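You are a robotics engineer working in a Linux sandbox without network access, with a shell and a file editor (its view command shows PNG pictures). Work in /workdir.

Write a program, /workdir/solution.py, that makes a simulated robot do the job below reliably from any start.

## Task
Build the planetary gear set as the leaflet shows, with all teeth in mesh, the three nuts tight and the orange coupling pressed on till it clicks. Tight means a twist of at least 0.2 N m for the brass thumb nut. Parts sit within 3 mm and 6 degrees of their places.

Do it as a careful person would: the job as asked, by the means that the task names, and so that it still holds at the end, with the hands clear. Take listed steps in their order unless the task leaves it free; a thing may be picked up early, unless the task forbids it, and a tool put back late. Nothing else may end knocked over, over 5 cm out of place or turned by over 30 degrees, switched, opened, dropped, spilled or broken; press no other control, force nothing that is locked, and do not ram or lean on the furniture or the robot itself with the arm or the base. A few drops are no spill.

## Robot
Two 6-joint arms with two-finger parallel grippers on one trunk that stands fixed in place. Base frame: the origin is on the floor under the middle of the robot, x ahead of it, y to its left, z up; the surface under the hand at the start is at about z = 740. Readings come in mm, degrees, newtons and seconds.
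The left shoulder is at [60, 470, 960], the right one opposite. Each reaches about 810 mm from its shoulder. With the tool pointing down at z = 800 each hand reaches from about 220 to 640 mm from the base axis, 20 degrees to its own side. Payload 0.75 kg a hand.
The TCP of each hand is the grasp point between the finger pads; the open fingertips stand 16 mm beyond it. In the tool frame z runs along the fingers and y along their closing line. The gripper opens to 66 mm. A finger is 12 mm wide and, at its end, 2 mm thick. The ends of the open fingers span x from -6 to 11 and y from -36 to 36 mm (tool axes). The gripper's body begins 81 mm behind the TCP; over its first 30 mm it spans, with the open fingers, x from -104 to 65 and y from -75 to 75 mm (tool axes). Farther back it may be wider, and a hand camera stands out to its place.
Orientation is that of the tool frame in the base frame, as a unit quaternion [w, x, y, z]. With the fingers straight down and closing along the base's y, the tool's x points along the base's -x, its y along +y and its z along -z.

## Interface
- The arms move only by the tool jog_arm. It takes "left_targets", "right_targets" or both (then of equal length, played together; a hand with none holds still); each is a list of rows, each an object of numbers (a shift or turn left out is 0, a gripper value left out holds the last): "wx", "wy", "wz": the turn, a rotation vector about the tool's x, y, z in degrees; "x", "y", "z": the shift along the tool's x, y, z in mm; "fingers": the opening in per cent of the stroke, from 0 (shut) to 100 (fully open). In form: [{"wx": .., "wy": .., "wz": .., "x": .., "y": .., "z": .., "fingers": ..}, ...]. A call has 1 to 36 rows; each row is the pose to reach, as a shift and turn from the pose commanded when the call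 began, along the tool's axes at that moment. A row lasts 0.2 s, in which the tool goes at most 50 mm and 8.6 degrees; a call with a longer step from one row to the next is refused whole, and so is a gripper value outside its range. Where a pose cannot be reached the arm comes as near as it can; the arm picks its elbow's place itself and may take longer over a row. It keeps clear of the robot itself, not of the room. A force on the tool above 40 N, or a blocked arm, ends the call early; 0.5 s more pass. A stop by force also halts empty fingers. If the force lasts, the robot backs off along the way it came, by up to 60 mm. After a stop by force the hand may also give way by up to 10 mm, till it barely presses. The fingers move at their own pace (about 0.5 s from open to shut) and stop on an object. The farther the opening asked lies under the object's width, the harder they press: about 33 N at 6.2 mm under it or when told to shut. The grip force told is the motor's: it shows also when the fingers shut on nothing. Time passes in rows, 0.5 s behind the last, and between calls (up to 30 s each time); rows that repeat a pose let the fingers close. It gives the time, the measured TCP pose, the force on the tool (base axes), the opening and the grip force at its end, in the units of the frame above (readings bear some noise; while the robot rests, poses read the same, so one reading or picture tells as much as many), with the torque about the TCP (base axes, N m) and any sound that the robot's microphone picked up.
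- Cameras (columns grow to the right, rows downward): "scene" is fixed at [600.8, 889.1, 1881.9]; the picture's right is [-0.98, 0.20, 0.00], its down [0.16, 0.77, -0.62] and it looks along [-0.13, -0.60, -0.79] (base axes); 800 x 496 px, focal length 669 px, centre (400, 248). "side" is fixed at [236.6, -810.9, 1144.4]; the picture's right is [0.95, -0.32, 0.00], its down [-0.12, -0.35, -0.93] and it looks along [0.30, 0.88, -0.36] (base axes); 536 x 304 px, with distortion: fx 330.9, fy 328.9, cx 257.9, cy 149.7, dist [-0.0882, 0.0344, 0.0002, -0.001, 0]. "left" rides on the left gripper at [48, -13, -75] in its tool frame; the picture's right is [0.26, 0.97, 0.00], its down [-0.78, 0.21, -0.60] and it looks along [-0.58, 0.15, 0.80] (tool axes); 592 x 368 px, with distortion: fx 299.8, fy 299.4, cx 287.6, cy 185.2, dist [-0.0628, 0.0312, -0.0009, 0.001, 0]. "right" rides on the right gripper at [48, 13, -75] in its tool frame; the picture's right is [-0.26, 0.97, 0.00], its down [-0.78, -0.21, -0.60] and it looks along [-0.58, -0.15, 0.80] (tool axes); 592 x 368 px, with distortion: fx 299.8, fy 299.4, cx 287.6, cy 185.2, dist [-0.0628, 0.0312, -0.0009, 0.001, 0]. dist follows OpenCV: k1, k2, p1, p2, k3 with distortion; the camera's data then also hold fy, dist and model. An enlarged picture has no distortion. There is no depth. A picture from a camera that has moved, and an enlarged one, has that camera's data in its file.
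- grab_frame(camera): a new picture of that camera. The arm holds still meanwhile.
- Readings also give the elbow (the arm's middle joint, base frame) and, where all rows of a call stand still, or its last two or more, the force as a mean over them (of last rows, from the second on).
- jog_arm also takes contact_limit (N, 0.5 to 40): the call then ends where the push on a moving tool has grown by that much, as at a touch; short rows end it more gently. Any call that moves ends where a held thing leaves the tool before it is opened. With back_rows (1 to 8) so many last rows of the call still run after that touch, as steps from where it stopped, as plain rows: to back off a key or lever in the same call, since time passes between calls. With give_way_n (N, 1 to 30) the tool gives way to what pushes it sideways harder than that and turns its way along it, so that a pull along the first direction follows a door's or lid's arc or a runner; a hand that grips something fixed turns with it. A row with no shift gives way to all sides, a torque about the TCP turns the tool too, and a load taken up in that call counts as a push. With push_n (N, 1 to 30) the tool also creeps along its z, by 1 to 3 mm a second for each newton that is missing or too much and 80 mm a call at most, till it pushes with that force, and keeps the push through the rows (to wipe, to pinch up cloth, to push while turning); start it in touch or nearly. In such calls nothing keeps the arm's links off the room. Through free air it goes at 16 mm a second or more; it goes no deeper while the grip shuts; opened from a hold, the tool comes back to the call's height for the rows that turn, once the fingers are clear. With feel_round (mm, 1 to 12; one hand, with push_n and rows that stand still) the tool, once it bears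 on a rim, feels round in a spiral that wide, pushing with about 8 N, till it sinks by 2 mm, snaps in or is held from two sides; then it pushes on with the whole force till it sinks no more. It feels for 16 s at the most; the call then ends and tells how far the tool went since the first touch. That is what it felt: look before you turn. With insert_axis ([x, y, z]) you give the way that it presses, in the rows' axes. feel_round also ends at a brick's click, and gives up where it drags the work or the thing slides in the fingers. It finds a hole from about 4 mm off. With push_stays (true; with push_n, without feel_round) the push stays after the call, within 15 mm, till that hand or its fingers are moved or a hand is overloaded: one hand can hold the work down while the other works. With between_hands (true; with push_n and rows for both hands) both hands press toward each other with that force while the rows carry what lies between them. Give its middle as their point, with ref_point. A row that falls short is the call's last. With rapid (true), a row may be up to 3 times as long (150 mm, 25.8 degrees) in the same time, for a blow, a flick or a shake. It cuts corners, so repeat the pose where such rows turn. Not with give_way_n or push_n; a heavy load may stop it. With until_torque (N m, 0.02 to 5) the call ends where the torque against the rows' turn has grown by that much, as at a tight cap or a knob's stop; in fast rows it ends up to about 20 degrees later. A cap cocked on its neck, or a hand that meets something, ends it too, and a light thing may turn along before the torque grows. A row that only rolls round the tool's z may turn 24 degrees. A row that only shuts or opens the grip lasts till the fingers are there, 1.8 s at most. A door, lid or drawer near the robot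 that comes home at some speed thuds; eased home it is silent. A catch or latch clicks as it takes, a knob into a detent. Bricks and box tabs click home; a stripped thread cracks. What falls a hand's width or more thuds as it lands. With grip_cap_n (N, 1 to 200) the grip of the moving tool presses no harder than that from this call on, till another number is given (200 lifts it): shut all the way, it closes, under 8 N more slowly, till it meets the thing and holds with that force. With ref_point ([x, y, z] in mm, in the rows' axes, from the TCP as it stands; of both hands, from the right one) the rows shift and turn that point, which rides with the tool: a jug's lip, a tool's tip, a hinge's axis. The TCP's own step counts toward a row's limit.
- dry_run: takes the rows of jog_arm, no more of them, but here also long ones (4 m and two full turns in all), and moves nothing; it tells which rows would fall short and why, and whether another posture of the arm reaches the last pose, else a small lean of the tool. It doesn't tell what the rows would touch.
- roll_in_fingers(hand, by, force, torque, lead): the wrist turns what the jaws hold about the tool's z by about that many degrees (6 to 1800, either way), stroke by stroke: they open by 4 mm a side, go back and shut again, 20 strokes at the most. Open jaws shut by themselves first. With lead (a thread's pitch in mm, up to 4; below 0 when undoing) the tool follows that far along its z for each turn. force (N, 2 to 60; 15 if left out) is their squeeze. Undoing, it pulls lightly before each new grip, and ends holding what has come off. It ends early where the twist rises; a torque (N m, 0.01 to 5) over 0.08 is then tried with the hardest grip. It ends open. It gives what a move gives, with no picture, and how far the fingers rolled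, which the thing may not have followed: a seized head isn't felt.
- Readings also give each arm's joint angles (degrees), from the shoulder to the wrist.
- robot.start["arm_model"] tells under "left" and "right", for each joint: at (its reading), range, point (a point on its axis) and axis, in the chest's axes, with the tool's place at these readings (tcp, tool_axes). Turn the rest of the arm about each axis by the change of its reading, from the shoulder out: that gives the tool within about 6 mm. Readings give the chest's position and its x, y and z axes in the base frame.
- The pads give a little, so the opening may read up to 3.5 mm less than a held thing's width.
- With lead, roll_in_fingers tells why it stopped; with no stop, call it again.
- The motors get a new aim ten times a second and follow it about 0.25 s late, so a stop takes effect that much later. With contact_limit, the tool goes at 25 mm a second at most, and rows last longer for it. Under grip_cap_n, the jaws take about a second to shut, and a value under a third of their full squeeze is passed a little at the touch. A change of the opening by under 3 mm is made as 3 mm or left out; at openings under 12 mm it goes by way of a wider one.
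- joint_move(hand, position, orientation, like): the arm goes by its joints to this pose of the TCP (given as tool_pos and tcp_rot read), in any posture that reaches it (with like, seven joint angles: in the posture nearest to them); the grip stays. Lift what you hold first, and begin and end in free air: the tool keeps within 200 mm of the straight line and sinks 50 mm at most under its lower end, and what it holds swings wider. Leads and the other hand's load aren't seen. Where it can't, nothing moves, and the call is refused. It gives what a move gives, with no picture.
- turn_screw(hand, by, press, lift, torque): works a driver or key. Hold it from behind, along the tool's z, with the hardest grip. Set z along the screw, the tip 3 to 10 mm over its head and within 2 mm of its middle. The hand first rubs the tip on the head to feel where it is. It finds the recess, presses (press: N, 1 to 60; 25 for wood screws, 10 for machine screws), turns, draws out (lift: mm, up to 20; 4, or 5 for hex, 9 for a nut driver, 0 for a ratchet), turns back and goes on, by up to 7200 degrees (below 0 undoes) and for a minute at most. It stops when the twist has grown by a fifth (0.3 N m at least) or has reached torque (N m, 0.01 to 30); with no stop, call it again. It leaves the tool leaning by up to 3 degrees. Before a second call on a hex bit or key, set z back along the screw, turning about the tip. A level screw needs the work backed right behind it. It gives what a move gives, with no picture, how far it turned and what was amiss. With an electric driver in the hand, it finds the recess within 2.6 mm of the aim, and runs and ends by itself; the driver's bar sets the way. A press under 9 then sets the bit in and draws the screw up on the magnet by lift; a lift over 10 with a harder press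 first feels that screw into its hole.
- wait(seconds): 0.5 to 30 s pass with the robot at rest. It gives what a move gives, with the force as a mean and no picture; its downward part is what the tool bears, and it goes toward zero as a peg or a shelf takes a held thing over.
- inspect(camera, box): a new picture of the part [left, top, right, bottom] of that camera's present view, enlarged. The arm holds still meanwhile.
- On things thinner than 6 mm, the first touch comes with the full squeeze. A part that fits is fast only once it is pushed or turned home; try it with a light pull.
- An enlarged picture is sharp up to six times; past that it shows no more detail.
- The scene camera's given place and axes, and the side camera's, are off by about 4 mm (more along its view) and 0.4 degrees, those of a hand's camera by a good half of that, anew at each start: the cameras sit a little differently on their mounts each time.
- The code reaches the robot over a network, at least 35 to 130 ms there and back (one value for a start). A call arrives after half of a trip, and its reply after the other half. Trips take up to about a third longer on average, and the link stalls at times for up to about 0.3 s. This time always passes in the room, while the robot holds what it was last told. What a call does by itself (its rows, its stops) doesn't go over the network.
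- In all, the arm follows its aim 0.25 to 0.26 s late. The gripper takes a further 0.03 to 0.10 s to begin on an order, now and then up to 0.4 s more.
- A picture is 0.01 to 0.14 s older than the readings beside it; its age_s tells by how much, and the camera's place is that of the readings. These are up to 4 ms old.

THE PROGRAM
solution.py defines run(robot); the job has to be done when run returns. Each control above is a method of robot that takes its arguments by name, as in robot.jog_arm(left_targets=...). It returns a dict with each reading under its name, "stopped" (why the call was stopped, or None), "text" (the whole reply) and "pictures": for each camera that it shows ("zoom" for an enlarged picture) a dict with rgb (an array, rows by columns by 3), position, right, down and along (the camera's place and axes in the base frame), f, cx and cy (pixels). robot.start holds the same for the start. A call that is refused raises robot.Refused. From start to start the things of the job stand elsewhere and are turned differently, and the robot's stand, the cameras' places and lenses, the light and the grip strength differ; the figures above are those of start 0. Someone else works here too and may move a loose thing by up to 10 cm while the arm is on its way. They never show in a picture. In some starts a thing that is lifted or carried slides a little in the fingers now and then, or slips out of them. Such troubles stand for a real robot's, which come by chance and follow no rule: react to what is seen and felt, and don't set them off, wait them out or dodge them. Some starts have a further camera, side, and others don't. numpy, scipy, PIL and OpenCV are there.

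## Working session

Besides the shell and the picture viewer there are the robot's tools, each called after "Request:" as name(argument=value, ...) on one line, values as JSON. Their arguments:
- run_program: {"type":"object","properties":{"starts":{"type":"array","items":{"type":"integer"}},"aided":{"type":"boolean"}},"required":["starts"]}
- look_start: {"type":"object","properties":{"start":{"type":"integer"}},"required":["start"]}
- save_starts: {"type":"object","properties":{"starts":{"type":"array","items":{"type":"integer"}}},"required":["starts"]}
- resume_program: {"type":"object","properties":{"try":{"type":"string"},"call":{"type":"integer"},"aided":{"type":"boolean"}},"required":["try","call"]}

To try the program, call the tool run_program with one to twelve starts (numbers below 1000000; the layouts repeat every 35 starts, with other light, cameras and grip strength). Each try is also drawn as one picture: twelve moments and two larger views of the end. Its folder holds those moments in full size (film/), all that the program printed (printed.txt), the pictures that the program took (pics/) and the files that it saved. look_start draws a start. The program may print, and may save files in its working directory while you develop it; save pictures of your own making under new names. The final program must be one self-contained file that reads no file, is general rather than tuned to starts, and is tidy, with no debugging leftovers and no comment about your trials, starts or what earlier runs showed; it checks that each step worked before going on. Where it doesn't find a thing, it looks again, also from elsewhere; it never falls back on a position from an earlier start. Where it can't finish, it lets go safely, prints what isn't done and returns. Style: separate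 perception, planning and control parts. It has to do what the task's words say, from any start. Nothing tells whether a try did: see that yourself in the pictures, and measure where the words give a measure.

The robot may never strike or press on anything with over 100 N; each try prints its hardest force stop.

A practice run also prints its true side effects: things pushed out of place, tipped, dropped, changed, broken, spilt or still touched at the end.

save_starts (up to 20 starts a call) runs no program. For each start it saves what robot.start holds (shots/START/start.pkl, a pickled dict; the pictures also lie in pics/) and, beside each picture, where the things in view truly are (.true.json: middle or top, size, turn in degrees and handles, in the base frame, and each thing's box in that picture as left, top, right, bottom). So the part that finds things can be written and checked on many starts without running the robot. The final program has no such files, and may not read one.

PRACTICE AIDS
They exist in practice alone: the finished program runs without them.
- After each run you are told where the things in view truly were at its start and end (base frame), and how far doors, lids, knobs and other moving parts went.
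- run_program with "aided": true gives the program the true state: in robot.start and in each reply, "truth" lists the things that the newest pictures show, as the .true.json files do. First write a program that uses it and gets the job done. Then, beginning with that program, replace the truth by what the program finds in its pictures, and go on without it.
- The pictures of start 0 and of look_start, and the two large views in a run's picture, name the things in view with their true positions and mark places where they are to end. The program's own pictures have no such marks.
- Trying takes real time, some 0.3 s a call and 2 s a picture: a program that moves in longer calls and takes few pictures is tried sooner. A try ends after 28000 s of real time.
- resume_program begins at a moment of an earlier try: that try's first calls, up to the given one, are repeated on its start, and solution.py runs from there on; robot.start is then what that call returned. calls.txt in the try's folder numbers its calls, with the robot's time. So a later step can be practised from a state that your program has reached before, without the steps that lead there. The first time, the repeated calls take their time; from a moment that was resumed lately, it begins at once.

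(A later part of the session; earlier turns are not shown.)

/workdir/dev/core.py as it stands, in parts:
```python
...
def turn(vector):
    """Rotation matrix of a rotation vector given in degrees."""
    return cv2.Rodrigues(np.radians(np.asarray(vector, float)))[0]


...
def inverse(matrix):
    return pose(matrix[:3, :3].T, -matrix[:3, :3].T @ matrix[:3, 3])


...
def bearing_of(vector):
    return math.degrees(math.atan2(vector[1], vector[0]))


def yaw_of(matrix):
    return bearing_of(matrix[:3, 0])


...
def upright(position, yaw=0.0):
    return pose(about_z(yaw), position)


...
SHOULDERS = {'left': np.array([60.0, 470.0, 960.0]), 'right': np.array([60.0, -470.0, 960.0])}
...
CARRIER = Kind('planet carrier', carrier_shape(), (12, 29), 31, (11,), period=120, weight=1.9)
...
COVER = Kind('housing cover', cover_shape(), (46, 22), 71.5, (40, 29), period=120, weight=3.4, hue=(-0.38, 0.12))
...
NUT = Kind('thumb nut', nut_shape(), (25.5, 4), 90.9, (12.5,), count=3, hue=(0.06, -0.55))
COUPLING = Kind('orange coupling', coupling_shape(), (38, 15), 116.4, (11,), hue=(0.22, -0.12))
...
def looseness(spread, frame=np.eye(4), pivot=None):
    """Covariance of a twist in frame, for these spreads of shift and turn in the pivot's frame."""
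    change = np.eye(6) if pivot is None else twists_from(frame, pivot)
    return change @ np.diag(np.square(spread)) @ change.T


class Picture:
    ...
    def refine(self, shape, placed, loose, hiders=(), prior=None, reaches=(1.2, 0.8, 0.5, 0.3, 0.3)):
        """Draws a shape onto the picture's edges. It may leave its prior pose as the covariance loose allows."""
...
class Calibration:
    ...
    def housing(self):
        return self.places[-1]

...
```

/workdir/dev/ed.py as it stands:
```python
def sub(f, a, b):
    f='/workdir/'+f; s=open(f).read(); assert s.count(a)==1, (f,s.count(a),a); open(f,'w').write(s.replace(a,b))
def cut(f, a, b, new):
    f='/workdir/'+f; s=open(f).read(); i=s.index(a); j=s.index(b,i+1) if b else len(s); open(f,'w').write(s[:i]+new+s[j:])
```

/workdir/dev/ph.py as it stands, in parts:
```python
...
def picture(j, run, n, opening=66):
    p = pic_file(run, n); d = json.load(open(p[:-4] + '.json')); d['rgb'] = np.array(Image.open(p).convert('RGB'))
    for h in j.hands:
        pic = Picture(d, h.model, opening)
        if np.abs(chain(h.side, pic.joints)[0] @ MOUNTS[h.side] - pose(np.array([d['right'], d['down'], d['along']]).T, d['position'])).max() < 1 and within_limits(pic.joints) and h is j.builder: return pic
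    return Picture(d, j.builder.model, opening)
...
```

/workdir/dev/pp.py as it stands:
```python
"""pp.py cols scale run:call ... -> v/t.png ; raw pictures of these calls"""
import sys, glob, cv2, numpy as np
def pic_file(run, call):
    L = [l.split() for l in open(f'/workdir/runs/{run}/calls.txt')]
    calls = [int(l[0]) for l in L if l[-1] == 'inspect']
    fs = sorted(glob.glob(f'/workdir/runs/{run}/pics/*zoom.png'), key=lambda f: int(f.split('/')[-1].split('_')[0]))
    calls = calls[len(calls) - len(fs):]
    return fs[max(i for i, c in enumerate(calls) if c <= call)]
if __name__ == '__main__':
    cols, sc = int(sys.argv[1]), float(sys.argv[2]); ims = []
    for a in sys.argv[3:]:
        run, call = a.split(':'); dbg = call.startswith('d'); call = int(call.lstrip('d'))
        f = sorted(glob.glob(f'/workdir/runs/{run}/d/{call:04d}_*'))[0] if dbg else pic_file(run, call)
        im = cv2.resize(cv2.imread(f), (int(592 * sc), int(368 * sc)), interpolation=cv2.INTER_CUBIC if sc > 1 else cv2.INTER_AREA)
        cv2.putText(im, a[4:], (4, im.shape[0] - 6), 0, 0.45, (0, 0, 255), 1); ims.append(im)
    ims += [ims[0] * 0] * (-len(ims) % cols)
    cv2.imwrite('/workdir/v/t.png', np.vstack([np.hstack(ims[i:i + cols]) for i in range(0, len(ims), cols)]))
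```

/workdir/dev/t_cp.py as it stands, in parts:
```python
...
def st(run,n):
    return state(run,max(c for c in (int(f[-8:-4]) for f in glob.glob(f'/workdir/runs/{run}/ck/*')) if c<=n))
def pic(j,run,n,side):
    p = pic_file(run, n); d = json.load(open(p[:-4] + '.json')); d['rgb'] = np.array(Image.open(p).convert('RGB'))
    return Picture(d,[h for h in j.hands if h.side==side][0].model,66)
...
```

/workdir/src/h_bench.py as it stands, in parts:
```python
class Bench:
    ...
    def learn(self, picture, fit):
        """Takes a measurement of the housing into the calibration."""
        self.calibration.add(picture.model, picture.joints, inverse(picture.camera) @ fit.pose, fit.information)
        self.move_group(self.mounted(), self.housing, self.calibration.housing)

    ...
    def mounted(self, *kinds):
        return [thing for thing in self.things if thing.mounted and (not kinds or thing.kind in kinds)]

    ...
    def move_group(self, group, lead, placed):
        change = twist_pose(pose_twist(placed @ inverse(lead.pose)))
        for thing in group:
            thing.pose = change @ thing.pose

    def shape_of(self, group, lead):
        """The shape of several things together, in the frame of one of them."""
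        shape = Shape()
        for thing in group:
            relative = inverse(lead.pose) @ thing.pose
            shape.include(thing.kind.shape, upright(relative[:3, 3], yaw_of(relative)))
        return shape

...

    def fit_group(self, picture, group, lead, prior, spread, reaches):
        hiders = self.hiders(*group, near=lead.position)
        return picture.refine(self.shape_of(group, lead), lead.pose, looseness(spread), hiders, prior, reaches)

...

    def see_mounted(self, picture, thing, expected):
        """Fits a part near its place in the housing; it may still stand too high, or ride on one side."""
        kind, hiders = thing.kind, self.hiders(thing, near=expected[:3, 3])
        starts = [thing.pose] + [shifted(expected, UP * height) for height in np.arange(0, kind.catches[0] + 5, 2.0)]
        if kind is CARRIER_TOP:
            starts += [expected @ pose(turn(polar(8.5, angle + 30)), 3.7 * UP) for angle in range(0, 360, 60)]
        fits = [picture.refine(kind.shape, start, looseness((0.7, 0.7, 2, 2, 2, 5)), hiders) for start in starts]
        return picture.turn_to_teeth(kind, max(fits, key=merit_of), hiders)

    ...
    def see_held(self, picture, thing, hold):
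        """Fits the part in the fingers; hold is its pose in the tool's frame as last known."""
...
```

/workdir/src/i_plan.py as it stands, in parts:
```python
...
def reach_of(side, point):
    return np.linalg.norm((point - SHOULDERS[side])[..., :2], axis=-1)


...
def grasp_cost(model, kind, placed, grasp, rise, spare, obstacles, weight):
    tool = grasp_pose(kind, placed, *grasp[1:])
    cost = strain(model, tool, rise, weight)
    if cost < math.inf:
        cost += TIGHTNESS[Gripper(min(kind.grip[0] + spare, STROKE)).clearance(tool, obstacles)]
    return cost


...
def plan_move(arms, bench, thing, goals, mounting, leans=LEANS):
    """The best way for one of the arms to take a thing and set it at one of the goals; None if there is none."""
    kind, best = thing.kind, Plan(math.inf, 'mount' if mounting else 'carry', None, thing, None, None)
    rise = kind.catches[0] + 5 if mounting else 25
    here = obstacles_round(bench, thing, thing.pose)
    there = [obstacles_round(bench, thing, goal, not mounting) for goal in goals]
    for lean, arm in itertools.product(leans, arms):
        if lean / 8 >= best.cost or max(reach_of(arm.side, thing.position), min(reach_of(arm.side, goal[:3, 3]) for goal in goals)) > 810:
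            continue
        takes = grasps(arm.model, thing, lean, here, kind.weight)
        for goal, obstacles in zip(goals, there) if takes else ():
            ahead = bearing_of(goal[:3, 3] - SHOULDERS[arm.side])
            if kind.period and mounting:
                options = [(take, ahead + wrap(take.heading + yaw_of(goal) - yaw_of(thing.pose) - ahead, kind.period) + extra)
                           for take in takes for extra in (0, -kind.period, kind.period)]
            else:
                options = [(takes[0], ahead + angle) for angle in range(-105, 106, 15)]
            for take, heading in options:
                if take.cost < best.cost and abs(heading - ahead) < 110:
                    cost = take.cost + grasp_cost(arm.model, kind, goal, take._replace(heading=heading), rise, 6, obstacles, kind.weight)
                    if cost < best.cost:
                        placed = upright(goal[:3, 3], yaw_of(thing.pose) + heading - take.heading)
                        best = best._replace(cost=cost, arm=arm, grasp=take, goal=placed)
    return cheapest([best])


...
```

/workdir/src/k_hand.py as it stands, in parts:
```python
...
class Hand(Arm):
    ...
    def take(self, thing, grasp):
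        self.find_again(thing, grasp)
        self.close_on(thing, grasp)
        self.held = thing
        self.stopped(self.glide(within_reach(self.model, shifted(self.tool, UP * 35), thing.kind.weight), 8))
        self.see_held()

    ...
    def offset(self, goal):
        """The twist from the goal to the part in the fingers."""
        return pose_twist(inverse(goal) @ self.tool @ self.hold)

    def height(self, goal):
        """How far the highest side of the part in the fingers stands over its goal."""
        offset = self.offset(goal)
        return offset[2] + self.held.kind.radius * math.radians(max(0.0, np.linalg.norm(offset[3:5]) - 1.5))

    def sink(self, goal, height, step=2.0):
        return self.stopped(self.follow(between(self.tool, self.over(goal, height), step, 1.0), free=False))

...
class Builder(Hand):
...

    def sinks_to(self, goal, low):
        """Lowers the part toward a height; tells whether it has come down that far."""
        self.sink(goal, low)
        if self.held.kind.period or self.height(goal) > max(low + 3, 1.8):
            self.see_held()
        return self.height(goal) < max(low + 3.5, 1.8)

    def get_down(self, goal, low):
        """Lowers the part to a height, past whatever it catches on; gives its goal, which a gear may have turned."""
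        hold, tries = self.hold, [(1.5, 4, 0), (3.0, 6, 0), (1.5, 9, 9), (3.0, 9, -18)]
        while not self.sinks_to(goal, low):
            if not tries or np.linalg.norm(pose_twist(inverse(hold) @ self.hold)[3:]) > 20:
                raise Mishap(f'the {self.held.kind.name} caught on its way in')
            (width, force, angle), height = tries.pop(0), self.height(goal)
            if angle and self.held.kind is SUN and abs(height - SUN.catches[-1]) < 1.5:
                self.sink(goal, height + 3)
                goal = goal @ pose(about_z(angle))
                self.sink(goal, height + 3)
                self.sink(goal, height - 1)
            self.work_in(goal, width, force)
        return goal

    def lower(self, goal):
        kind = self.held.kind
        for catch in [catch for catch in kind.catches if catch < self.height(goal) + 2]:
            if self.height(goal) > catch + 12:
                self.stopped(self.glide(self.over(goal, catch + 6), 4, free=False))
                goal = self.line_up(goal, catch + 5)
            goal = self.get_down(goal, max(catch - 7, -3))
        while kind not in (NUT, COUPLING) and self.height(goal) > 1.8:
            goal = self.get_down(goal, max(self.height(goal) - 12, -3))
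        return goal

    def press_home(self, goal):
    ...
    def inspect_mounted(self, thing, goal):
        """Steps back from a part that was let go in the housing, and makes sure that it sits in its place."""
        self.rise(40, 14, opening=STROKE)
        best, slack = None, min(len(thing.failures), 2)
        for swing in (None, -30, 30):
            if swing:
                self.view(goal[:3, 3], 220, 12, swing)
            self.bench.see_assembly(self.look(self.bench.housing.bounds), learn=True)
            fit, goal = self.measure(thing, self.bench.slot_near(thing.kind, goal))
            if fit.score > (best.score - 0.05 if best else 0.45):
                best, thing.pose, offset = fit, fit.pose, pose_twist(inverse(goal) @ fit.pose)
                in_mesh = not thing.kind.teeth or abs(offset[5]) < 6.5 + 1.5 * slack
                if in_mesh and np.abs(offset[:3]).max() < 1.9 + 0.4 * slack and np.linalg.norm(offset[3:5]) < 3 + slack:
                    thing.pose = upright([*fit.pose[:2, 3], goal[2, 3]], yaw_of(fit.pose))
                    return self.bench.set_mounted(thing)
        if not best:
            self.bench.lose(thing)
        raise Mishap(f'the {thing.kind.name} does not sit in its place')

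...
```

```bash
cd /workdir; f() { awk -v a=$2 -v b=$3 '$1>=a && $1<=b' runs/049_start$1/log.txt | cut -c1-170; echo; }; f 108 768 790; f 78 893 912; grep -h "^78[01] \|^779 " runs/049_start108/texts.txt | cut -c1-330;  grep -h "^90[123] " runs/049_start78/texts.txt | cut -c1-330
```

```text
 771 1191.6   asm 0.68 n213 [ 0.4  0.3 -0.1] carrier 0.58 -64.1
 772 1191.6  seated 0.71 n132 [ 0.7  0.1 -0.2 -0.2  0.  -3.3]
 772 1191.6 MOUNT right carrier top (770 -317) cost 10.4 head 12 lean 44 -> (415 -142)
 774 1199.5  loose 0.81 [-1.3  0.6 -0.  -0.   0.2  0. ]
 781 1208.6 !! MISHAP the fingers missed the carrier top
 781 1208.6 MOUNT right carrier top (769 -317) cost 12.3 head 12 lean 44 -> (415 -142)
 783 1212.2  loose 0.81 [ 3.2  4.8  0.   0.  -0.   1.3]
 788 1218.3  gripped w 28.5 F 33.3 err [-0.1 -0.6  1.4]
 790 1220.1  held 0.65 n128 [-0.2  0.2 -0.4  0.3 -0.   0.8]

 896 1346.2   asm 0.72 n443 [-0.2  0.3 -0. ] carrier 0.00 -175.7
 897 1346.2  seated 0.83 n80 [-0.2 -0.1  0.4 -0.4 -0.1 -0. ]
 897 1346.2 CARRY right thumb nut (630 -296) cost 4.2 head 2 lean 0 -> (290 -30)
 900 1357.3  loose 0.66 [-0.6  0.7  0.1 -0.  -0.  -0. ]
 901 1358.7  ~off r [-2.3 -1.3 -3.6] [-0.12, 0.04, 0.61, 0.2, -0.06, 0.05] sag [0.1, -0.1, 0.7, -0.2, -0.3, 0.1] True
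 902 1360.2  ~off r [4.7 1.2 8.1] [-0.01, -0.31, -0.94, -0.04, 0.12, 0.16] sag [0.1, -0.2, 0.2, -0.2, -0.2, 0.1] True
 903 1362.0 !! MISHAP the fingers missed the thumb nut
 903 1362.0 CARRY right thumb nut (629 -295) cost 4.3 head -13 lean 0 -> (290 -30)
 904 1365.3  ~off r [-2.6 -0.9 -4.4] [0.03, -0.04, 0.94, -0.12, -0.27, -0.16] sag [0.1, -0.2, 0.8, -0.2, -0.2, 0.0] True
 905 1365.3  loose 0.66 [-0.3  0.1 -0.1 -0.   0.   0. ]
 909 1370.2  gripped w 24.4 F 33.2 err [0.3 0.5 0.4]
 911 1371.9  held 0.91 n74 [-0.   0.6  1.1  0.5  0.1  0.1]

779 "t: 1205.6\nleft_tool_pos: [324.9, 414.2, 979.9]\nleft_tcp_rot: [0.013, 0.076, 0.996, -0.035]\nleft_wrist_force: [1.2, -0.3, 0.9]\nleft_mean force: [0.39, -0.09, -0.12]\nleft_torque: [0.0, -0.02, 0.01]\nleft_gripper_width: 65.7\nleft_grip_force: 0.1\nleft_joint angles: [9.1, -15.6, 0.0, 122.2, 4.0, 71.6, -1.0]\nleft_elbow: [
780 "t: 1206.9\nleft_tool_pos: [324.9, 414.2, 980.0]\nleft_tcp_rot: [0.013, 0.076, 0.996, -0.035]\nleft_wrist_force: [-0.2, 0.6, -0.2]\nleft_mean force: [0.28, -0.18, 0.21]\nleft_torque: [0.0, -0.03, 0.0]\nleft_gripper_width: 65.7\nleft_grip_force: 0.0\nleft_joint angles: [9.1, -15.6, 0.0, 122.2, 4.0, 71.6, -1.0]\nleft_elbow: [3
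781 "t: 1208.6\nleft_tool_pos: [324.9, 414.2, 980.0]\nleft_tcp_rot: [0.013, 0.076, 0.996, -0.034]\nleft_wrist_force: [0.4, -0.3, -0.6]\nleft_torque: [-0.02, 0.01, 0.02]\nleft_gripper_width: 65.7\nleft_grip_force: 0.0\nleft_joint angles: [9.1, -15.6, 0.0, 122.2, 4.0, 71.6, -1.0]\nleft_elbow: [36.8, 473.9, 1265.1]\nright_tool_pos:
901 "t: 1358.7\nleft_tool_pos: [316.2, 417.5, 979.8]\nleft_tcp_rot: [-0.02, 0.072, 0.997, -0.037]\nleft_wrist_force: [5.3, -0.8, 0.1]\nleft_torque: [0.02, -0.12, 0.05]\nleft_gripper_width: 65.7\nleft_grip_force: 0.1\nleft_joint angles: [8.2, -14.8, 0.0, 121.6, 4.5, 75.3, -1.3]\nleft_elbow: [40.9, 473.1, 1265.0]\nright_tool_pos: 
902 "t: 1360.2\nleft_tool_pos: [316.0, 417.6, 979.7]\nleft_tcp_rot: [-0.02, 0.072, 0.997, -0.037]\nleft_wrist_force: [4.6, -0.6, -1.3]\nleft_torque: [0.04, -0.09, 0.01]\nleft_gripper_width: 65.7\nleft_grip_force: 0.1\nleft_joint angles: [8.2, -14.8, 0.0, 121.6, 4.6, 75.3, -1.3]\nleft_elbow: [40.9, 473.1, 1265.0]\nright_tool_pos:
903 "t: 1362.0\nleft_tool_pos: [315.9, 417.6, 979.7]\nleft_tcp_rot: [-0.02, 0.072, 0.997, -0.037]\nleft_wrist_force: [4.1, -1.0, -1.0]\nleft_torque: [0.04, -0.09, -0.02]\nleft_gripper_width: 65.7\nleft_grip_force: 0.1\nleft_joint angles: [8.2, -14.9, 0.0, 121.6, 4.6, 75.3, -1.3]\nleft_elbow: [40.9, 473.1, 1265.0]\nright_tool_pos
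```

```bash
cd /workdir; for s in 137 108 129 76 78 80 81 82 83 84 85; do echo -n "$s: "; dev/seg 049_start$s 'thumb nut' 'MOUNT|roll|seated' | awk '/MOUNT/{if (m!="") printf "max %.2f seat %s | ", m, z; m=""} /roll/{for(i=1;i<=NF;i++) if($i=="Tz" && (m=="" || $(i+1)>m)) m=$(i+1)} /seated/{gsub(/[\[\]]/,""); z=$7} END{printf "max %.2f seat %s\n", m, z}'; dev/seg 049_start$s 'coupling' 'heard|seated|work' | cut -c1-70 | tr '\n' ';'; echo; done; grep -h "heard" runs/049_start*/log.txt | awk '{$1="";$2=""; print}' | sort | uniq -c
```

```text
137: max 0.37 seat 0.6 | max 0.38 seat 0.7 | max 0.37 seat 0.5
1078 ! work 1.5 4 [-1.1 -1. 4.7 0.2 0.3 -0.4] F [6.9 6. 9.];1081 !! heard snap;1087 seated 0.81 n103 [-0.5 -0.3 0.4 0.1 0. 0.];
108: max 0.36 seat 0.1 | max 0.42 seat -0.3 | max 0.39 seat 0.3
1141 ! work 1.5 4 [-1.6 0. 4.4 -0.1 0.5 -0.3] F [-3.1 -2.8 4.];1144 !! heard snap;1150 seated 0.81 n103 [-1.2 -0.1 0.4 -0.1 0.3 0.];
129: max 0.36 seat 1. | max 0.37 seat 0.6 | max 0.39 seat 0.1
880 ! work 1.5 4 [-0.4 -0.6 4.6 -0.3 -0.1 -0.2] F [2.5 4.1 6.3];883 !! heard snap;889 seated 0.53 n42 [-1.5 1. 0.3 4.8 2.5 -0.];892 seated 0.74 n100 [-0.4 0.5 -0.2 0.2 0.4 -0.];
76: max 0.37 seat 0.3 | max 0.36 seat 0.6 | max 0.32 seat 0.3
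980 ! work 1.5 4 [0.4 0.1 5.8 0.4 0.1 -0.6] F [1.9 -1. 8.7];983 !! heard snap;989 seated 0.82 n103 [0.1 0.4 0.5 0.3 0.3 0.];
78: max 0.39 seat 0.6 | max 0.37 seat 0.4 | max 0.34 seat 0.6
1017 ! work 1.5 4 [-0.3 1.2 5.2 0.1 -0.4 -0.4] F [0.9 -0.5 10.3];1020 !! heard snap;1026 seated 0.81 n103 [0.3 1. 0.6 0.2 -0. -0.1];
80: max 0.39 seat 0.9 | max 0.44 seat 0.7 | max 0.38 seat 0.5
849 ! work 1.5 4 [-1.9 0.3 4.7 0.2 0.4 -0.1] F [-7.5 -11.3 4.7];852 !! heard snap;858 seated 0.79 n106 [-0.4 0.1 0.2 -0.1 0.4 -0.];
81: max 0.38 seat 0.1 | max 0.38 seat 0.7 | max 0.38 seat 0.6
863 ! work 1.5 4 [-0.7 1.6 5.1 0.5 -0.1 -0.3] F [-2.3 0. 5.3];866 !! heard snap;872 seated 0.77 n103 [-0.1 0.8 0.2 0.3 -0. -0.];
82: max 0.36 seat 0.3 | max 0.43 seat 0.4 | max 0.36 seat 0.2
816 !! heard snap;822 seated 0.83 n103 [0.2 0.7 0.1 0.3 0.2 0.];
83: max 0.37 seat 0.6 | max 0.41 seat 0.1 | max 0.37 seat 0.9
877 ! work 1.5 4 [-0.5 1.9 4.9 0.7 -0.1 -0.8] F [1.8 -0.8 9.];880 !! heard snap;886 seated 0.85 n102 [0. 0.8 -0.7 0.1 -0.2 -0.];
84: max 0.44 seat -0.3 | max 0.41 seat 0.4 | max 0.35 seat 0.2
934 ! work 1.5 4 [-0.3 0.3 5.2 0.4 0. -0.1] F [5.6 -5.4 12.9];937 !! heard snap;943 seated 0.81 n103 [0.2 1.4 0.2 0.5 -0.1 -0.];
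85: max 0.37 seat 0.7 | max 0.41 seat 0.7 | max 0.37 seat 0.7
1133 !! heard snap;1139 seated 0.79 n103 [-0.5 1.8 0.5 0.9 0.1 0.1];
     11   !! heard snap
```

```bash
cd /workdir; grep -l "ring gear does not sit" runs/04[79]*/log.txt; for s in 047_start79 047_start74; do echo == $s; dev/seg $s 'ring gear' 'MOUNT|sink|work|held|MISHAP|seated|STOP' | cut -c1-125 | tail -n +1 | head -64; done; dev/seg 049_start84 'coupling' 'sink|work|held|align' | cut -c1-110
```

```text
runs/047_start74/log.txt
runs/047_start79/log.txt
== 047_start79
456 MOUNT left ring gear (281 1) cost 3.8 head -140 lean 12 -> (506 227)
463 held 0.87 n83 [-0.9 0.6 -0.3 0.3 0.3 -0.3]
465 held 0.83 n84 [-0. 0.1 -0.1 0.2 0.1 -0.1]
467 held 0.80 n84 [0. -0. -0. 0. -0. 0.1]
475 sink 40.0 [-1.3 -2. 47.1 -0.4 0.5 -0.1] F [-3.7 2.7 7.]
476 held 0.81 n82 [0.1 0.2 0. 0.5 -0.5 -0.1]
477 ! work 1.5 4 [1.1 1.7 40.8 0.6 -0.3 -0.1] F [3.5 -2.2 -3.]
478 sink 40.0 [0.3 0.8 39.2 0.3 -0.1 0.] F [-3.1 1.5 -2.7]
479 held 0.75 n83 [-0.2 -0.3 0.1 -0.3 0.2 -0.4]
482 sink 10.5 [-2.1 -1.2 32. -1. 0.7 0.1] F [-18.1 11.9 29.5]
483 held 0.74 n75 [1.5 1.4 2.9 0.6 -1. -0.1]
484 ! work 1.5 4 [-0.5 0.8 34.8 0.1 -0.2 -0.1] F [0.3 -0.3 6.6]
485 !! STOP stopped in row 13 (left hand): the force on the tool passed its limit at 49 N 
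485 sink 10.5 [-0.4 0.7 34.6 -0.4 0.1 0.1] F [-3.1 2.8 3.5]
486 held 0.76 n73 [-0. -0.1 0.4 0.1 -0.2 -0.3]
487 ! work 3.0 6 [0.6 1.6 29.9 0.7 -0. -0.1] F [3.5 -3.3 -2.4]
488 sink 10.5 [0.1 0.8 18.4 -0.2 -0. -0.] F [-9.3 6.9 6.]
489 held 0.78 n72 [-0.2 -0.1 -0.5 0.1 0.5 0.4]
490 ! work 1.5 9 [0.1 0.9 14.4 0.1 -0.2 -0.5] F [5.7 -3.7 1.9]
491 sink 10.5 [-0.2 0.7 14.3 -0. -0.1 -0.4] F [-12.5 7.9 0.5]
492 held 0.67 n69 [-0.1 0.5 -0.1 0.1 -0.1 0.2]
493 ! work 3.0 9 [-0.5 0.8 12.2 0.2 -0.1 -0.9] F [-3.4 2.3 1.4]
494 sink 10.5 [-0.3 0.9 12.5 -0.1 -0.2 -0.5] F [-9.1 6.2 0.9]
495 held 0.68 n67 [0.3 0.2 0.6 -0.4 -0.6 0.8]
496 sink 1.0 [-0.7 0.3 11.7 -0.2 -0. -0.4] F [-10.5 6.2 11.6]
497 held 0.79 n60 [1. 0.5 2.5 -1.4 -1.8 0.4]
498 ! work 1.5 4 [0.1 1. 14.4 0. -0.3 -0.3] F [-2.4 1.9 -0.6]
499 sink 1.0 [-0.4 0.8 13. -0.3 0.1 -0.2] F [-14.8 10.4 12.5]
500 held 0.68 n58 [-0.3 -0.2 0.1 -0.6 0.1 -0.1]
501 ! work 3.0 6 [-0.5 0.8 13.2 -0. -0.3 -0.6] F [-3.4 2.1 3.1]
502 sink 1.0 [-0.8 0.6 11.9 -0.4 -0.1 -0.6] F [-11.4 7.4 14.]
503 held 0.70 n56 [-0. -0.1 0.2 -0.4 0.2 0.2]
504 ! work 1.5 9 [-0.4 0.9 11.5 -0. -0.3 -0.6] F [-1.8 0.5 3.5]
505 sink 1.0 [-0.6 0.4 11.1 -0.3 -0.2 -0.4] F [-11.4 7.3 13.7]
506 held 0.71 n58 [0.3 0.3 1. -0.4 -0.4 0.5]
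507 ! work 3.0 9 [-0.5 0.8 11. 0.1 -0.2 -0.4] F [-4.6 1.9 4.2]
508 sink 1.0 [-0.7 0.4 10.7 0.1 0. -0.4] F [-11.9 7.9 13.]
509 held 0.78 n52 [1. 0.3 2.6 -1.6 -1.4 0.4]
509 !! MISHAP the ring gear caught on its way in
516 seated 0.92 n105 [0.2 -0.2 13. -2. -1.2 -0.1]
519 seated 0.87 n142 [0.4 -0.3 13. -1.9 -1.3 -0.3]
522 seated 0.88 n141 [0.2 -0.3 13.1 -1.9 -1.3 0.1]
522 !! MISHAP the ring gear does not sit in its place
524 MOUNT left ring gear (507 227) cost 1.8 head -59 lean 6 -> (507 226)
526 seated 0.91 n118 [0.2 -0.3 12.9 -2. -1.3 -0.1]
530 held 0.84 n81 [0.1 1.1 0.5 0. -0.3 0.1]
531 sink 21.5 [1.1 1.4 17.6 0.4 -0.4 0.3] F [1.5 -2.1 -11.2]
532 held 0.78 n80 [-0.4 -0.2 -0.3 0.2 0.1 0.]
534 sink 10.5 [0. 0.6 11.8 0.2 -0. 0.5] F [0.3 -1.5 7.]
535 held 0.82 n72 [0.5 0.1 1.5 -0.4 -2.2 -0.1]
536 sink 2.0 [-0.6 0.2 9.7 -0.1 -0.1 -0.1] F [-2.9 1.3 19.7]
537 held 0.67 n72 [0.4 0.4 1. -0.4 -1. 0.3]
538 ! work 1.5 4 [-0.5 0.7 10. -0.2 -0.3 -0.3] F [0.2 0.6 8.3]
539 sink 2.0 [-0.6 0.5 9.5 -0.1 -0.1 -0.3] F [-8.8 5.1 14.9]
540 held 0.68 n68 [0.4 0.1 0.8 -0.4 -0.7 0.4]
541 ! work 3.0 6 [-0.2 0.9 8.9 0.1 -0.4 -0.4] F [5.4 -2.7 13.1]
542 sink 2.0 [-0.1 0.8 8.5 -0.2 0.3 0.1] F [-2.7 1.2 18.2]
543 held 0.82 n65 [0.4 -0.3 2.8 -1.6 -1.7 0.1]
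544 ! work 1.5 9 [-0. 0.8 8.9 0.1 -0.1 -0.1] F [6.4 -4.2 14.2]
545 sink 2.0 [-0.2 0.6 8.6 0.1 0.1 -0.1] F [-4. 2.2 18.5]
546 held 0.78 n62 [-0.3 -0. 0.9 -0.7 -0.6 0.1]
547 ! work 3.0 9 [-0.4 0.9 6.8 0.4 -0.3 -0.4] F [4.8 -2.5 16.1]
548 sink 2.0 [-0.4 0.6 5.7 0.2 0.2 0.] F [-1.3 1.4 15.2]
549 held 0.66 n58 [-0.8 -0.2 1.9 -0.3 0.4 -0.]
== 047_start74
464 MOUNT left ring gear (280 -30) cost 4.3 head -29 lean 18 -> (423 134)
471 held 0.84 n43 [0.1 -0. -1. -0.2 -0.9 -0.7]
473 held 0.81 n43 [0.1 -0.1 -0.5 -0.1 -0.4 -0.]
475 held 0.82 n43 [0. 0. 0. 0.1 -0.1 0.1]
479 sink 40.0 [0.3 -0.3 41.4 -0.3 0.2 0.1] F [1.7 -1.7 -0.8]
480 held 0.84 n43 [0.2 0.3 -0.1 0.5 -0.5 -0.3]
483 sink 10.5 [-0.2 -0.9 15.2 -0.2 0.3 0.1] F [-3.1 2.4 5.9]
484 held 0.80 n38 [0.1 0.1 -0.4 -0.5 -0.3 -0.3]
485 ! work 1.5 4 [0.2 -0.1 13.7 -0.1 -0.1 0.1] F [-0.7 0.5 2.2]
486 sink 10.5 [0.1 -0.2 13.7 -0.1 0.1 0.2] F [-3.1 1.9 4.1]
487 held 0.86 n38 [-0. -0.2 -0.3 -2.2 0.4 -0.1]
488 ! work 3.0 6 [0.1 0.2 13.1 0.3 0.4 0.1] F [6.4 -3.7 7.]
489 sink 10.5 [0.2 -0.4 12.4 0.1 0.2 0.4] F [1.4 0.9 7.6]
490 held 0.80 n36 [-0. -0.4 -0.1 -2.1 0.4 -0.3]
491 sink 1.2 [0.4 -0.7 11.9 -0.7 0.4 -0.1] F [-15.6 13.3 14.1]
492 held 0.81 n35 [-0.1 -0.2 -0. -1.1 0.3 0.1]
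493 ! work 1.5 4 [0.3 -0.5 12.4 0.1 0.2 0.4] F [3.2 -1.1 5.9]
494 sink 1.2 [0.3 -0.8 11.7 -0.2 0.1 0.5] F [-7.9 8.3 17.]
495 held 0.82 n35 [0.1 0.3 0.2 -1.6 0.3 -0.6]
496 ! work 3.0 6 [0.5 -0.1 12.1 0.2 0.3 0.6] F [-2.6 2.4 7.5]
497 sink 1.2 [0.4 -0.7 11.7 -0.2 0.3 0.9] F [-6.5 6.3 17.6]
498 held 0.86 n34 [0.1 0.2 -0.1 -1.6 0.3 -0.9]
499 ! work 1.5 9 [0.6 0.1 11.5 0.3 -0.1 0.3] F [3.7 -1.9 13.4]
500 sink 1.2 [0.5 -0.5 11.3 0.2 0.3 0.3] F [-5.9 6.1 17.3]
501 held 0.84 n34 [-0. -0.2 0.1 -2.1 0.4 -0.3]
502 ! work 3.0 9 [0.7 0.2 11.3 0.3 0. -0.1] F [5.6 -3.5 12.6]
503 sink 1.2 [0.3 -0.4 11. -0.1 0.1 0.] F [-6. 4.6 17.2]
504 held 0.80 n34 [-0.1 -0.4 0.4 -1.9 0.7 0.]
504 !! MISHAP the ring gear caught on its way in
510 seated 0.91 n73 [0.2 -0.4 12.7 -2.3 1.6 -0.]
513 seated 0.90 n131 [-0.1 -0.2 12.8 -2. 1.8 -0.2]
516 seated 0.89 n142 [-0.3 -0. 12.9 -2.1 1.5 0.5]
516 !! MISHAP the ring gear does not sit in its place
518 MOUNT left ring gear (423 134) cost 0.7 head -80 lean 0 -> (423 134)
520 seated 0.89 n108 [-0.1 -0.2 12.6 -2.1 1.9 -0.1]
524 held 0.87 n57 [-0.4 0.6 0.3 0.2 -0.3 -0.1]
525 sink 21.5 [0.3 0.8 16.9 0.2 -0.1 -0.2] F [-4.6 5.3 -4.4]
526 held 0.87 n56 [-0.2 -0.2 -0.3 -0.4 0.7 -0.2]
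528 sink 10.5 [0.1 -0.4 11.1 -0. -0.2 -0.7] F [-6.7 8.1 2.9]
529 held 0.79 n57 [-0.1 0.4 0.2 -0.3 0.8 0.4]
530 sink -0.9 [0.3 -0.1 9.8 -0.3 0. -0.4] F [-11.7 12.9 20.5]
531 held 0.82 n57 [0.2 -0. 0.9 -0.6 -0.3 -0.]
532 ! work 1.5 4 [0.8 0.4 9.8 0. -0.4 -0.3] F [-1.5 2. 9.4]
533 sink -0.9 [0.4 -0.4 8.7 -0.2 -0.3 -0.1] F [-5.6 5.4 19.7]
534 held 0.81 n54 [0. -0.1 1.4 -0.7 -0.1 -0.1]
535 ! work 3.0 6 [0.7 0. 8.9 0.1 -0.5 -0.3] F [-3.6 4. 11.9]
536 sink -0.9 [0.7 -0.2 8. -0. -0.4 -0.2] F [-4.4 4.3 18.7]
537 held 0.70 n54 [-0.6 0.1 0.2 0.4 0.8 -0.1]
538 ! work 1.5 9 [0.2 -0.1 8.1 0.1 -0.3 -0.4] F [-2.3 1. 16.8]
539 sink -0.9 [-0.3 -0.6 7.1 -0.2 -0.2 -0.4] F [-3.8 3.3 18.8]
540 held 0.73 n55 [0.2 0.4 0.6 0.7 0.9 0.1]
541 ! work 3.0 9 [0.1 0.1 7. 0. -0.5 -0.4] F [0.8 -1.9 16.1]
542 sink -0.9 [0.2 -0. 6.9 -0.1 -0.4 -0.3] F [-2. 2.7 18.5]
543 held 0.80 n53 [0.1 -0.2 1.6 -0.5 0.4 -0.1]
543 !! MISHAP the ring gear caught on its way in
549 seated 0.90 n121 [0.5 -0.1 11.3 -2.3 -1.6 0.1]
552 seated 0.88 n132 [0.4 -0.3 11.2 -2.4 -1.5 -0.1]
555 seated 0.87 n146 [0.2 -0. 11.2 -2.6 -1.8 0.3]
555 !! MISHAP the ring gear does not sit in its place
557 MOUNT left ring gear (423 134) cost 1.2 head -95 lean 0 -> (423 134)
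559 seated 0.89 n111 [0.4 -0.2 11. -2.4 -1.5 -0.1]
563 held 0.88 n52 [-0.1 0.7 -0.1 0.3 -0.2 -0.5]
564 sink 21.5 [1.4 0.5 18.2 0.1 -0.3 0.5] F [1. -0.6 -10.8]
565 held 0.86 n54 [-0.7 -0.2 -0.7 0.4 0.6 -0.8]
920 held 0.75 n89 [-0.2 -0.7 0.8 -0.1 0. -0.]
922 held 0.80 n90 [0. 0.1 0.1 0.2 -0. -0.]
923 align [-0.7 -0.6 18. 0.4 -0.1 -0.2] asm 0.60 n163 [0. -0.1 -1.1]
925 align [0.3 1.5 14.7 0.3 -0.1 -0.] asm 0.58 n141 [0. 0.1 -1.]
927 align [1.3 1.1 11.8 0.2 -0. -0.1] asm 0.56 n136 [-0.1 0.2 -0.9]
929 align [1.2 0.6 11.7 -0. 0. 0.1] asm 0.57 n141 [0.1 -0. -0.9]
931 align [-1. 1.7 12.1 0.1 -0.1 0.] asm 0.56 n134 [0.1 0. -0.9]
932 sink 4.0 [-0.5 -0.7 7.7 -0.1 -0.1 -0.1] F [-8.1 7.4 6.8]
933 held 0.81 n90 [-0. 0. 0. 0. 0. -0.]
934 ! work 1.5 4 [-0.3 0.3 5.2 0.4 0. -0.1] F [5.6 -5.4 12.9]
935 sink 4.0 [-0.4 0.1 5.4 0. 0.2 -0.] F [10.4 -10.5 0.4]
```

```bash
cd /workdir; f() { awk -v a=$2 -v b=$3 '$1>=a && $1<=b' runs/$1/log.txt | grep -v "~off" | cut -c1-125; echo; }; f 047_start79 446 456;  f 047_start79 549 575; f 047_start74 454 464; f 047_start74 565 600; python dev/pp.py 3 0.8 047_start79:516 047_start79:519 047_start79:522 047_start74:513 047_start74:516 047_start74:552
```

```text
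 446  713.9  sink 6.0 [ 0.5 -0.8  6.7 -0.1  0.1 -0.1] F [-4.  -6.3 -1.5]
 447  715.6  sink -3.0 [ 1.   0.7  0.2  0.1 -0.1 -0.1] F [-3.8 -6.7 -0.6]
 453  729.8   asm 0.72 n230 [ 0.2 -0.1 -0.5] carrier 0.44 -56.2
 454  729.8  seated 0.86 n73 [-0.3 -0.   0.7  0.  -0.5 -0.6]
 455  729.8  seated 0.26 n88 [ 0.8 -0.1 25.4  0.8 -0.4 -0. ]
 456  729.8  seated 0.25 n67 [-0.3  0.6  9.9  1.4  0.5 -0. ]
 456  729.8 MESH True [0.1, 3.0, 1.5] carrier 0.44 -56.2
 456  729.8 MOUNT left ring gear (281 1) cost 3.8 head -140 lean 12 -> (506 227)

 549  876.5  held 0.66 n58 [-0.8 -0.2  1.9 -0.3  0.4 -0. ]
 549  876.5 !! MISHAP the ring gear caught on its way in
 554  883.0   asm 0.56 n116 [ 0.1 -0.1 -0.5] carrier 0.30 -53.8
 555  883.0  seated 0.92 n115 [ 0.5 -0.  11.8 -2.2 -1.3  0.1]
 557  886.4   asm 0.72 n138 [ 0.2 -0.1 -0.1] carrier 0.34 -53.9
 558  886.4  seated 0.87 n142 [ 0.3 -0.4 11.2 -2.2 -1.2 -0.2]
 560  891.9   asm 0.61 n141 [ 0.4 -0.2 -0.3] carrier 0.37 -53.1
 561  891.9  seated 0.90 n141 [ 0.2 -0.1 11.5 -2.3 -1.3  0.1]
 561  891.9 !! MISHAP the ring gear does not sit in its place
 561  891.9 CHECK housing
 563  896.1 MOUNT left ring gear (507 227) cost 1.9 head 9 lean 6 -> (507 226)
 565  900.2  seated 0.92 n70 [ 0.4 -0.3 11.3 -2.2 -1.1  0. ]
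 565  900.2  loose 0.92 [-0.1 -0.   0.1  0.2  0.1 -0. ]
 568  904.6  gripped w 12.2 F 33.1 err [ 0.7  0.4 -0.2]
 569  904.6  held 0.87 n32 [ 0.   0.   0.1 -0.3  0.  -0. ]
 570  906.6  sink 21.5 [ 0.4  1.4 19.2 -0.1  0.1 -0.5] F [-6.2  2.5 -6.6]
 571  906.6  held 0.83 n33 [ 0.  -0.2 -0.5  0.1 -0.7  0.1]
 572  906.6  align [ 0.4 -0.  19.1  0.1 -0.7 -0.4] asm 0.61 n69 [-0.2 -0.3  0.6] carrier 0.39 -51.6
 573  908.7  sink 10.5 [ 0.5  0.9  6.8  0.  -0.4 -0.5] F [ 3.1 -2.2 -1. ]
 574  908.7  held 0.85 n33 [ 0.   0.2  0.2  0.3 -0.  -0.1]
 575  910.6  sink -3.0 [ 0.3 -0.2 -0.7 -0.3 -0.  -0.5] F [ 0.4 -1.3 15. ]

 454  700.7  sink 6.0 [-1.3  0.3  5.4 -0.2  0.1 -0.1] F [-4.6 -7.  -1.8]
 455  702.3  sink -3.0 [-0.2 -0.4 -0.6 -0.4 -0.1  0.1] F [-6.1 -8.4  5.1]
 461  716.2   asm 0.72 n214 [ 0.   0.2 -0.5] carrier 0.65 177.7
 462  716.2  seated 0.86 n56 [-0.   0.1  0.7 -0.6  0.1 -0.5]
 463  716.2  seated 0.85 n81 [ 0.1 -0.1 -0.3  0.4  0.7  0. ]
 464  716.2  seated 0.87 n80 [ 0.4 -0.3  0.5 -0.1  0.1 -0.3]
 464  716.2 MESH True [1.3, 0.2, 0.7] carrier 0.65 177.7
 464  716.2 MOUNT left ring gear (280 -30) cost 4.3 head -29 lean 18 -> (423 134)

 565  866.9  held 0.86 n54 [-0.7 -0.2 -0.7  0.4  0.6 -0.8]
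 566  866.9  align [ 0.3  0.7 17.4  0.4  0.4 -0.3] asm 0.68 n59 [0.1 0.1 0.1] carrier 0.66 177.6
 567  868.7  sink 10.5 [ 0.6  0.6  6.5  0.3 -0.1 -0.3] F [ 1.8 -1.2 -2.9]
 568  868.7  held 0.88 n53 [-0.2 -0.1 -0.   0.   0.1 -0.1]
 569  870.5  sink -3.0 [ 0.7  0.3  0.1 -0.  -0.2 -0.1] F [-4.8  6.5 10.3]
 570  870.5  held 0.91 n53 [-0.1 -0.  -0.1  0.1  0.  -0.1]
 575  876.7   asm 0.62 n105 [ 0.1 -0.2  0. ] carrier 0.61 177.7
 576  876.7  seated 0.91 n111 [ 0.2  0.5  0.2  0.1  0.1 -0.2]
 576  876.7 MOUNT left sun gear shaft (283 203) cost 0.0 head -50 lean 0 -> (423 134)
 578  881.6  loose 0.78 [-6.9 -6.6 -0.4 -0.   0.1  0. ]
 581  886.2  gripped w 13.3 F 33.2 err [ 0.2 -0.2 -0.7]
 583  888.0  held 0.76 n106 [-0.5  0.2  0.3  0.4  0.4 -8.8]
 585  893.4  held 0.75 n106 [ 0.1  0.  -0.   0.  -0.   0. ]
 586  893.4  align [-0.7 -0.1 25.1  0.   0.  -0.9] asm 0.70 n120 [ 0.  -0.1  0.1] carrier 0.60 178.0
 588  894.9  align [-0.5  0.2 21.8 -0.1  0.1 -0.3] asm 0.71 n117 [-0.3 -0.3 -0.1] carrier 0.59 178.2
 589  896.9  sink 11.8 [ 0.9 -0.2 15.4 -0.3 -0.3  0.1] F [-4.2  4.1  7.1]
 590  896.9  held 0.76 n106 [-0.  -0.   0.1 -0.  -0.   0.3]
 591  901.1  ! work 1.5 4 [ 1.1 -0.5 14.1 -0.2 -0.3 -0.2] F [ 6.5 -7.1  9.8]
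 592  902.2  sink 11.8 [ 0.9 -0.6 14.2 -0.2 -0.2  0.1] F [-1.9  1.   6.2]
 593  903.6  sink 8.0 [ 3.1 -2.7 12.8 -0.8 -0.6  0.1] F [ 5.4 -4.4 10. ]
 594  903.6  held 0.78 n105 [-2.9  3.1  0.4  4.8  4.6  0.2]
 595  907.8  ! work 1.5 4 [ 1.8 -0.4 13.2 -0.2 -0.2 -0.3] F [ 1.3 -1.1  6.3]
 596  909.1  sink 8.0 [ 3.2 -2.  13.1 -0.4 -0.7 -0.2] F [ 2.1 -1.5  7.8]
 597  909.1  held 0.80 n108 [-2.8  2.3  0.7  3.7  4.4  0.1]
 598  913.3  ! work 3.0 6 [ 1.3  0.  13.2 -0.1 -0.1 -0.3] F [ 3.8 -3.3  8.3]
 599  914.6  sink 8.0 [ 2.7 -1.3 13.3 -0.4 -0.5 -0.2] F [0.8 0.1 6.8]
 600  914.6  held 0.81 n109 [-2.1  1.9  0.5  3.1  3.6 -0.2]
```

View /workdir/v/t.png

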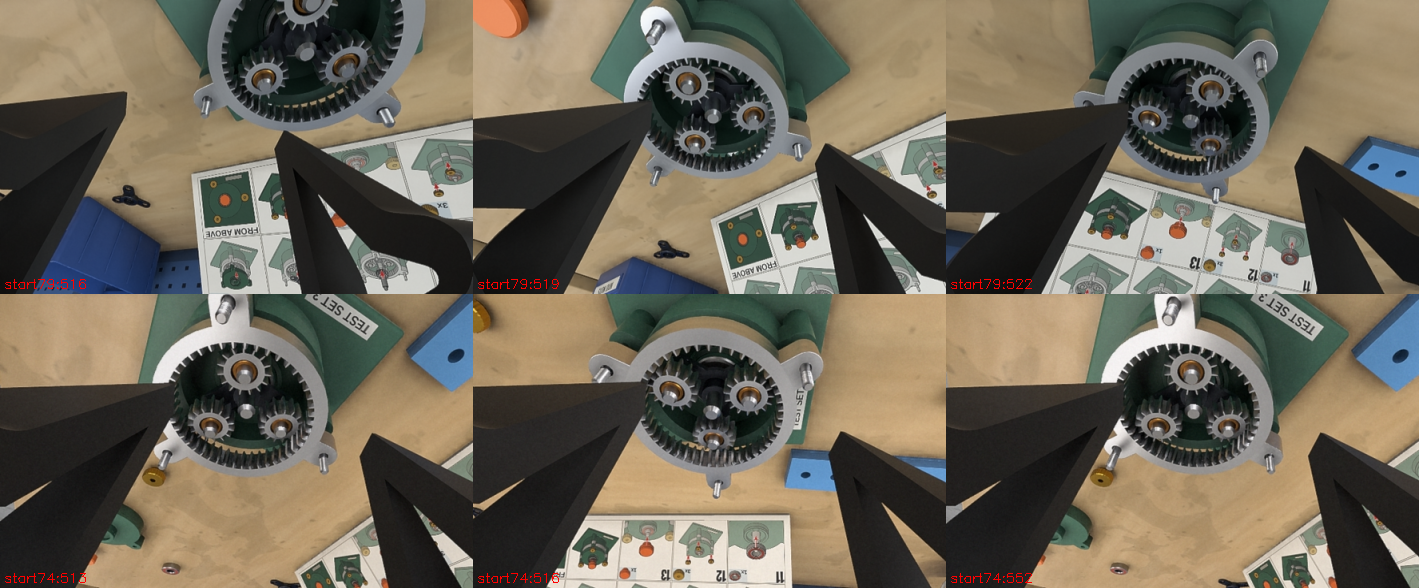

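```bash
cd /workdir/dev; grep -n "fit_group" ../src/*.py h_*.py; cat > e.py <<'E'
from ed import *
cut('src/h_bench.py', "    def fit_group(self", "    def see_mounted(self", '''    def fit_group(self, picture, group, lead, start, spread):
        hiders = self.hiders(*group, near=lead.position)
        return picture.refine(self.shape_of(group, lead), start, looseness(spread), hiders, reaches=(2.5, 1.5, 0.8, 0.5, 0.3))

    def see_assembly(self, picture, learn=False):
        """Sets the housing, with all that is in it, to where this picture shows it; then finds the carrier's turn."""
        fixed = [thing for thing in self.mounted() if thing.kind not in self.TURNING]
        self.move_group(self.mounted(), self.housing, self.calibration.housing)
        fit = self.fit_group(picture, fixed, self.housing, self.housing.pose, (1, 1, 0.7, 0.15, 0.15, 0.4))
        if learn and fit.score > 0.5 and fit.count > 120:
            self.learn(picture, fit)
        if fit.score > 0.3:
            self.move_group(self.mounted(), self.housing, fit.pose)
        if self.mounted(CARRIER) and not self.mounted(COVER):
            self.see_carrier(picture)
        return fit

    def see_carrier(self, picture):
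        """Fits the carrier with what rides on it; it turns at a touch, so other turns are tried if its last one fits badly."""
        def fit_at(angle):
            centred = self.housing.pose @ upright([0, 0, CARRIER.seat], yaw + angle)
            return self.fit_group(picture, group, carrier, centred, (0.2, 0.2, 0.3, 0.3, 0.3, 3))

        group, carrier = self.mounted(*self.TURNING), self.mounted(CARRIER)[0]
        yaw = yaw_of(inverse(self.housing.pose) @ carrier.pose)
        fit = fit_at(0)
        if fit.score < 0.55:
            other = max(map(fit_at, range(-27, 28, 6)), key=merit_of)
            if other.count > 60 and other.score > max(0.5, fit.score + 0.12):
                fit = other
        if fit.score > 0.3:
            self.move_group(group, carrier, fit.pose)
        return fit

''')
cut('src/k_hand.py', "    def sinks_to(self", "    def get_down(self", '''    def sinks_to(self, goal, low):
        """Lowers the part toward a height; tells whether it has come near enough.

        At the seat that leaves a little way to drop, since the fingertips may land on the seat's rim.
        """
        enough = max(low, 0) + 3.5
        self.sink(goal, min(low, self.offset(goal)[2]))
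        if self.height(goal) > enough and self.force[2] < 6.5:        # only the joints' friction holds it back
            self.sink(goal, low - 3.5)
        if self.held.kind.period or self.height(goal) > enough - 0.5:
            self.see_held()
        return self.height(goal) < enough

''')
sub('src/k_hand.py', '''        while kind not in (NUT, COUPLING) and self.height(goal) > 1.8:
            goal = self.get_down(goal, max(self.height(goal) - 12, -3))
        return goal
''', '''        low = math.inf
        while kind not in (NUT, COUPLING) and self.height(goal) > 1.8 and low > -3:
            low = max(self.height(goal) - 12, -3)
            goal = self.get_down(goal, low)
        return goal
''')
sub('src/k_hand.py', "best, slack = None, min(len(thing.failures), 2)", "best, slack = None, 2 if thing.kind is COUPLING else min(len(thing.failures), 2)")
sub('src/i_plan.py', '''            ahead = bearing_of(goal[:3, 3] - SHOULDERS[arm.side])
            if kind.period and mounting:''', '''            ahead = bearing_of(goal[:3, 3] - SHOULDERS[arm.side])
            coarseness = mounting * (max(0.0, reach_of(arm.side, goal[:3, 3]) - 575) / 25) ** 2    # of an arm that is stretched far
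            if kind.period and mounting:''')
sub('src/i_plan.py', '''                if take.cost < best.cost and abs(heading - ahead) < 110:
                    cost = take.cost + grasp_cost(arm.model, kind, goal, take._replace(heading=heading), rise, 6, obstacles, kind.weight)
''', '''                cost = take.cost + coarseness
                if cost < best.cost and abs(heading - ahead) < 110:
                    cost += grasp_cost(arm.model, kind, goal, take._replace(heading=heading), rise, 6, obstacles, kind.weight)
''')
E
python e.py; rm e.py; cd ..; dev/build.sh; cd dev; cat > t_ca.py <<'E'
from t_cp import *
import time
for run,ck,n,side in (('047_start79',447,453,'left'),('049_start108',420,432,'right'),('049_start108',420,435,'right'),('049_start108',420,438,'right'),('049_start86',360,383,'left'),('049_start86',390,394,'left')):
    j=st(run,ck); b=j.bench; p=pic(j,run,n,side); t0=time.time(); y0=yaw_of(inverse(b.housing.pose)@b.mounted(CARRIER)[0].pose); b.see_assembly(p); f=b.see_carrier(p); print(run,n,'%.1f -> %.1f score %.2f n%d %.2fs'%(y0,yaw_of(inverse(b.housing.pose)@f.pose),f.score,f.count,time.time()-t0))
E
OMP_NUM_THREADS=1 python t_ca.py; grep -ho "carrier 0\.[0-9]*" ../runs/049_start{137,129,76,78,80,81,82,83,84,85}/log.txt | awk '{printf "%.1f\n",$2}' | sort | uniq -c
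```

```text
../src/h_bench.py:138:    def fit_group(self, picture, group, lead, prior, spread, reaches):
../src/h_bench.py:146:        fit = self.fit_group(picture, fixed, self.housing, None, (1, 1, 0.7, 0.15, 0.15, 0.4), (2.5, 1.5, 0.8, 0.5, 0.3))
../src/h_bench.py:158:        fit = self.fit_group(picture, group, carrier, centred, (0.2, 0.2, 0.3, 0.3, 0.3, 3), (2.5, 1.5, 0.8, 0.5, 0.3))
047_start79 453 -56.7 -> -49.9 score 0.60 n605 0.38s
049_start108 432 -61.8 -> -62.5 score 0.40 n157 0.26s
049_start108 435 -61.8 -> -63.8 score 0.25 n322 0.31s
049_start108 438 -61.8 -> -62.4 score 0.21 n327 0.33s
049_start86 383 57.4 -> 58.6 score 0.41 n106 0.38s
049_start86 394 58.0 -> 57.9 score 0.34 n484 0.52s
    236 0.0
      8 0.1
     12 0.2
      3 0.3
      6 0.4
     41 0.5
    238 0.6
    251 0.7
     19 0.8
```

```bash
cd /workdir; python dev/pp.py 3 0.8 049_start108:d423 049_start108:d433 049_start108:435 049_start108:d436 049_start108:438 049_start108:455
```

```text
(no output)
```

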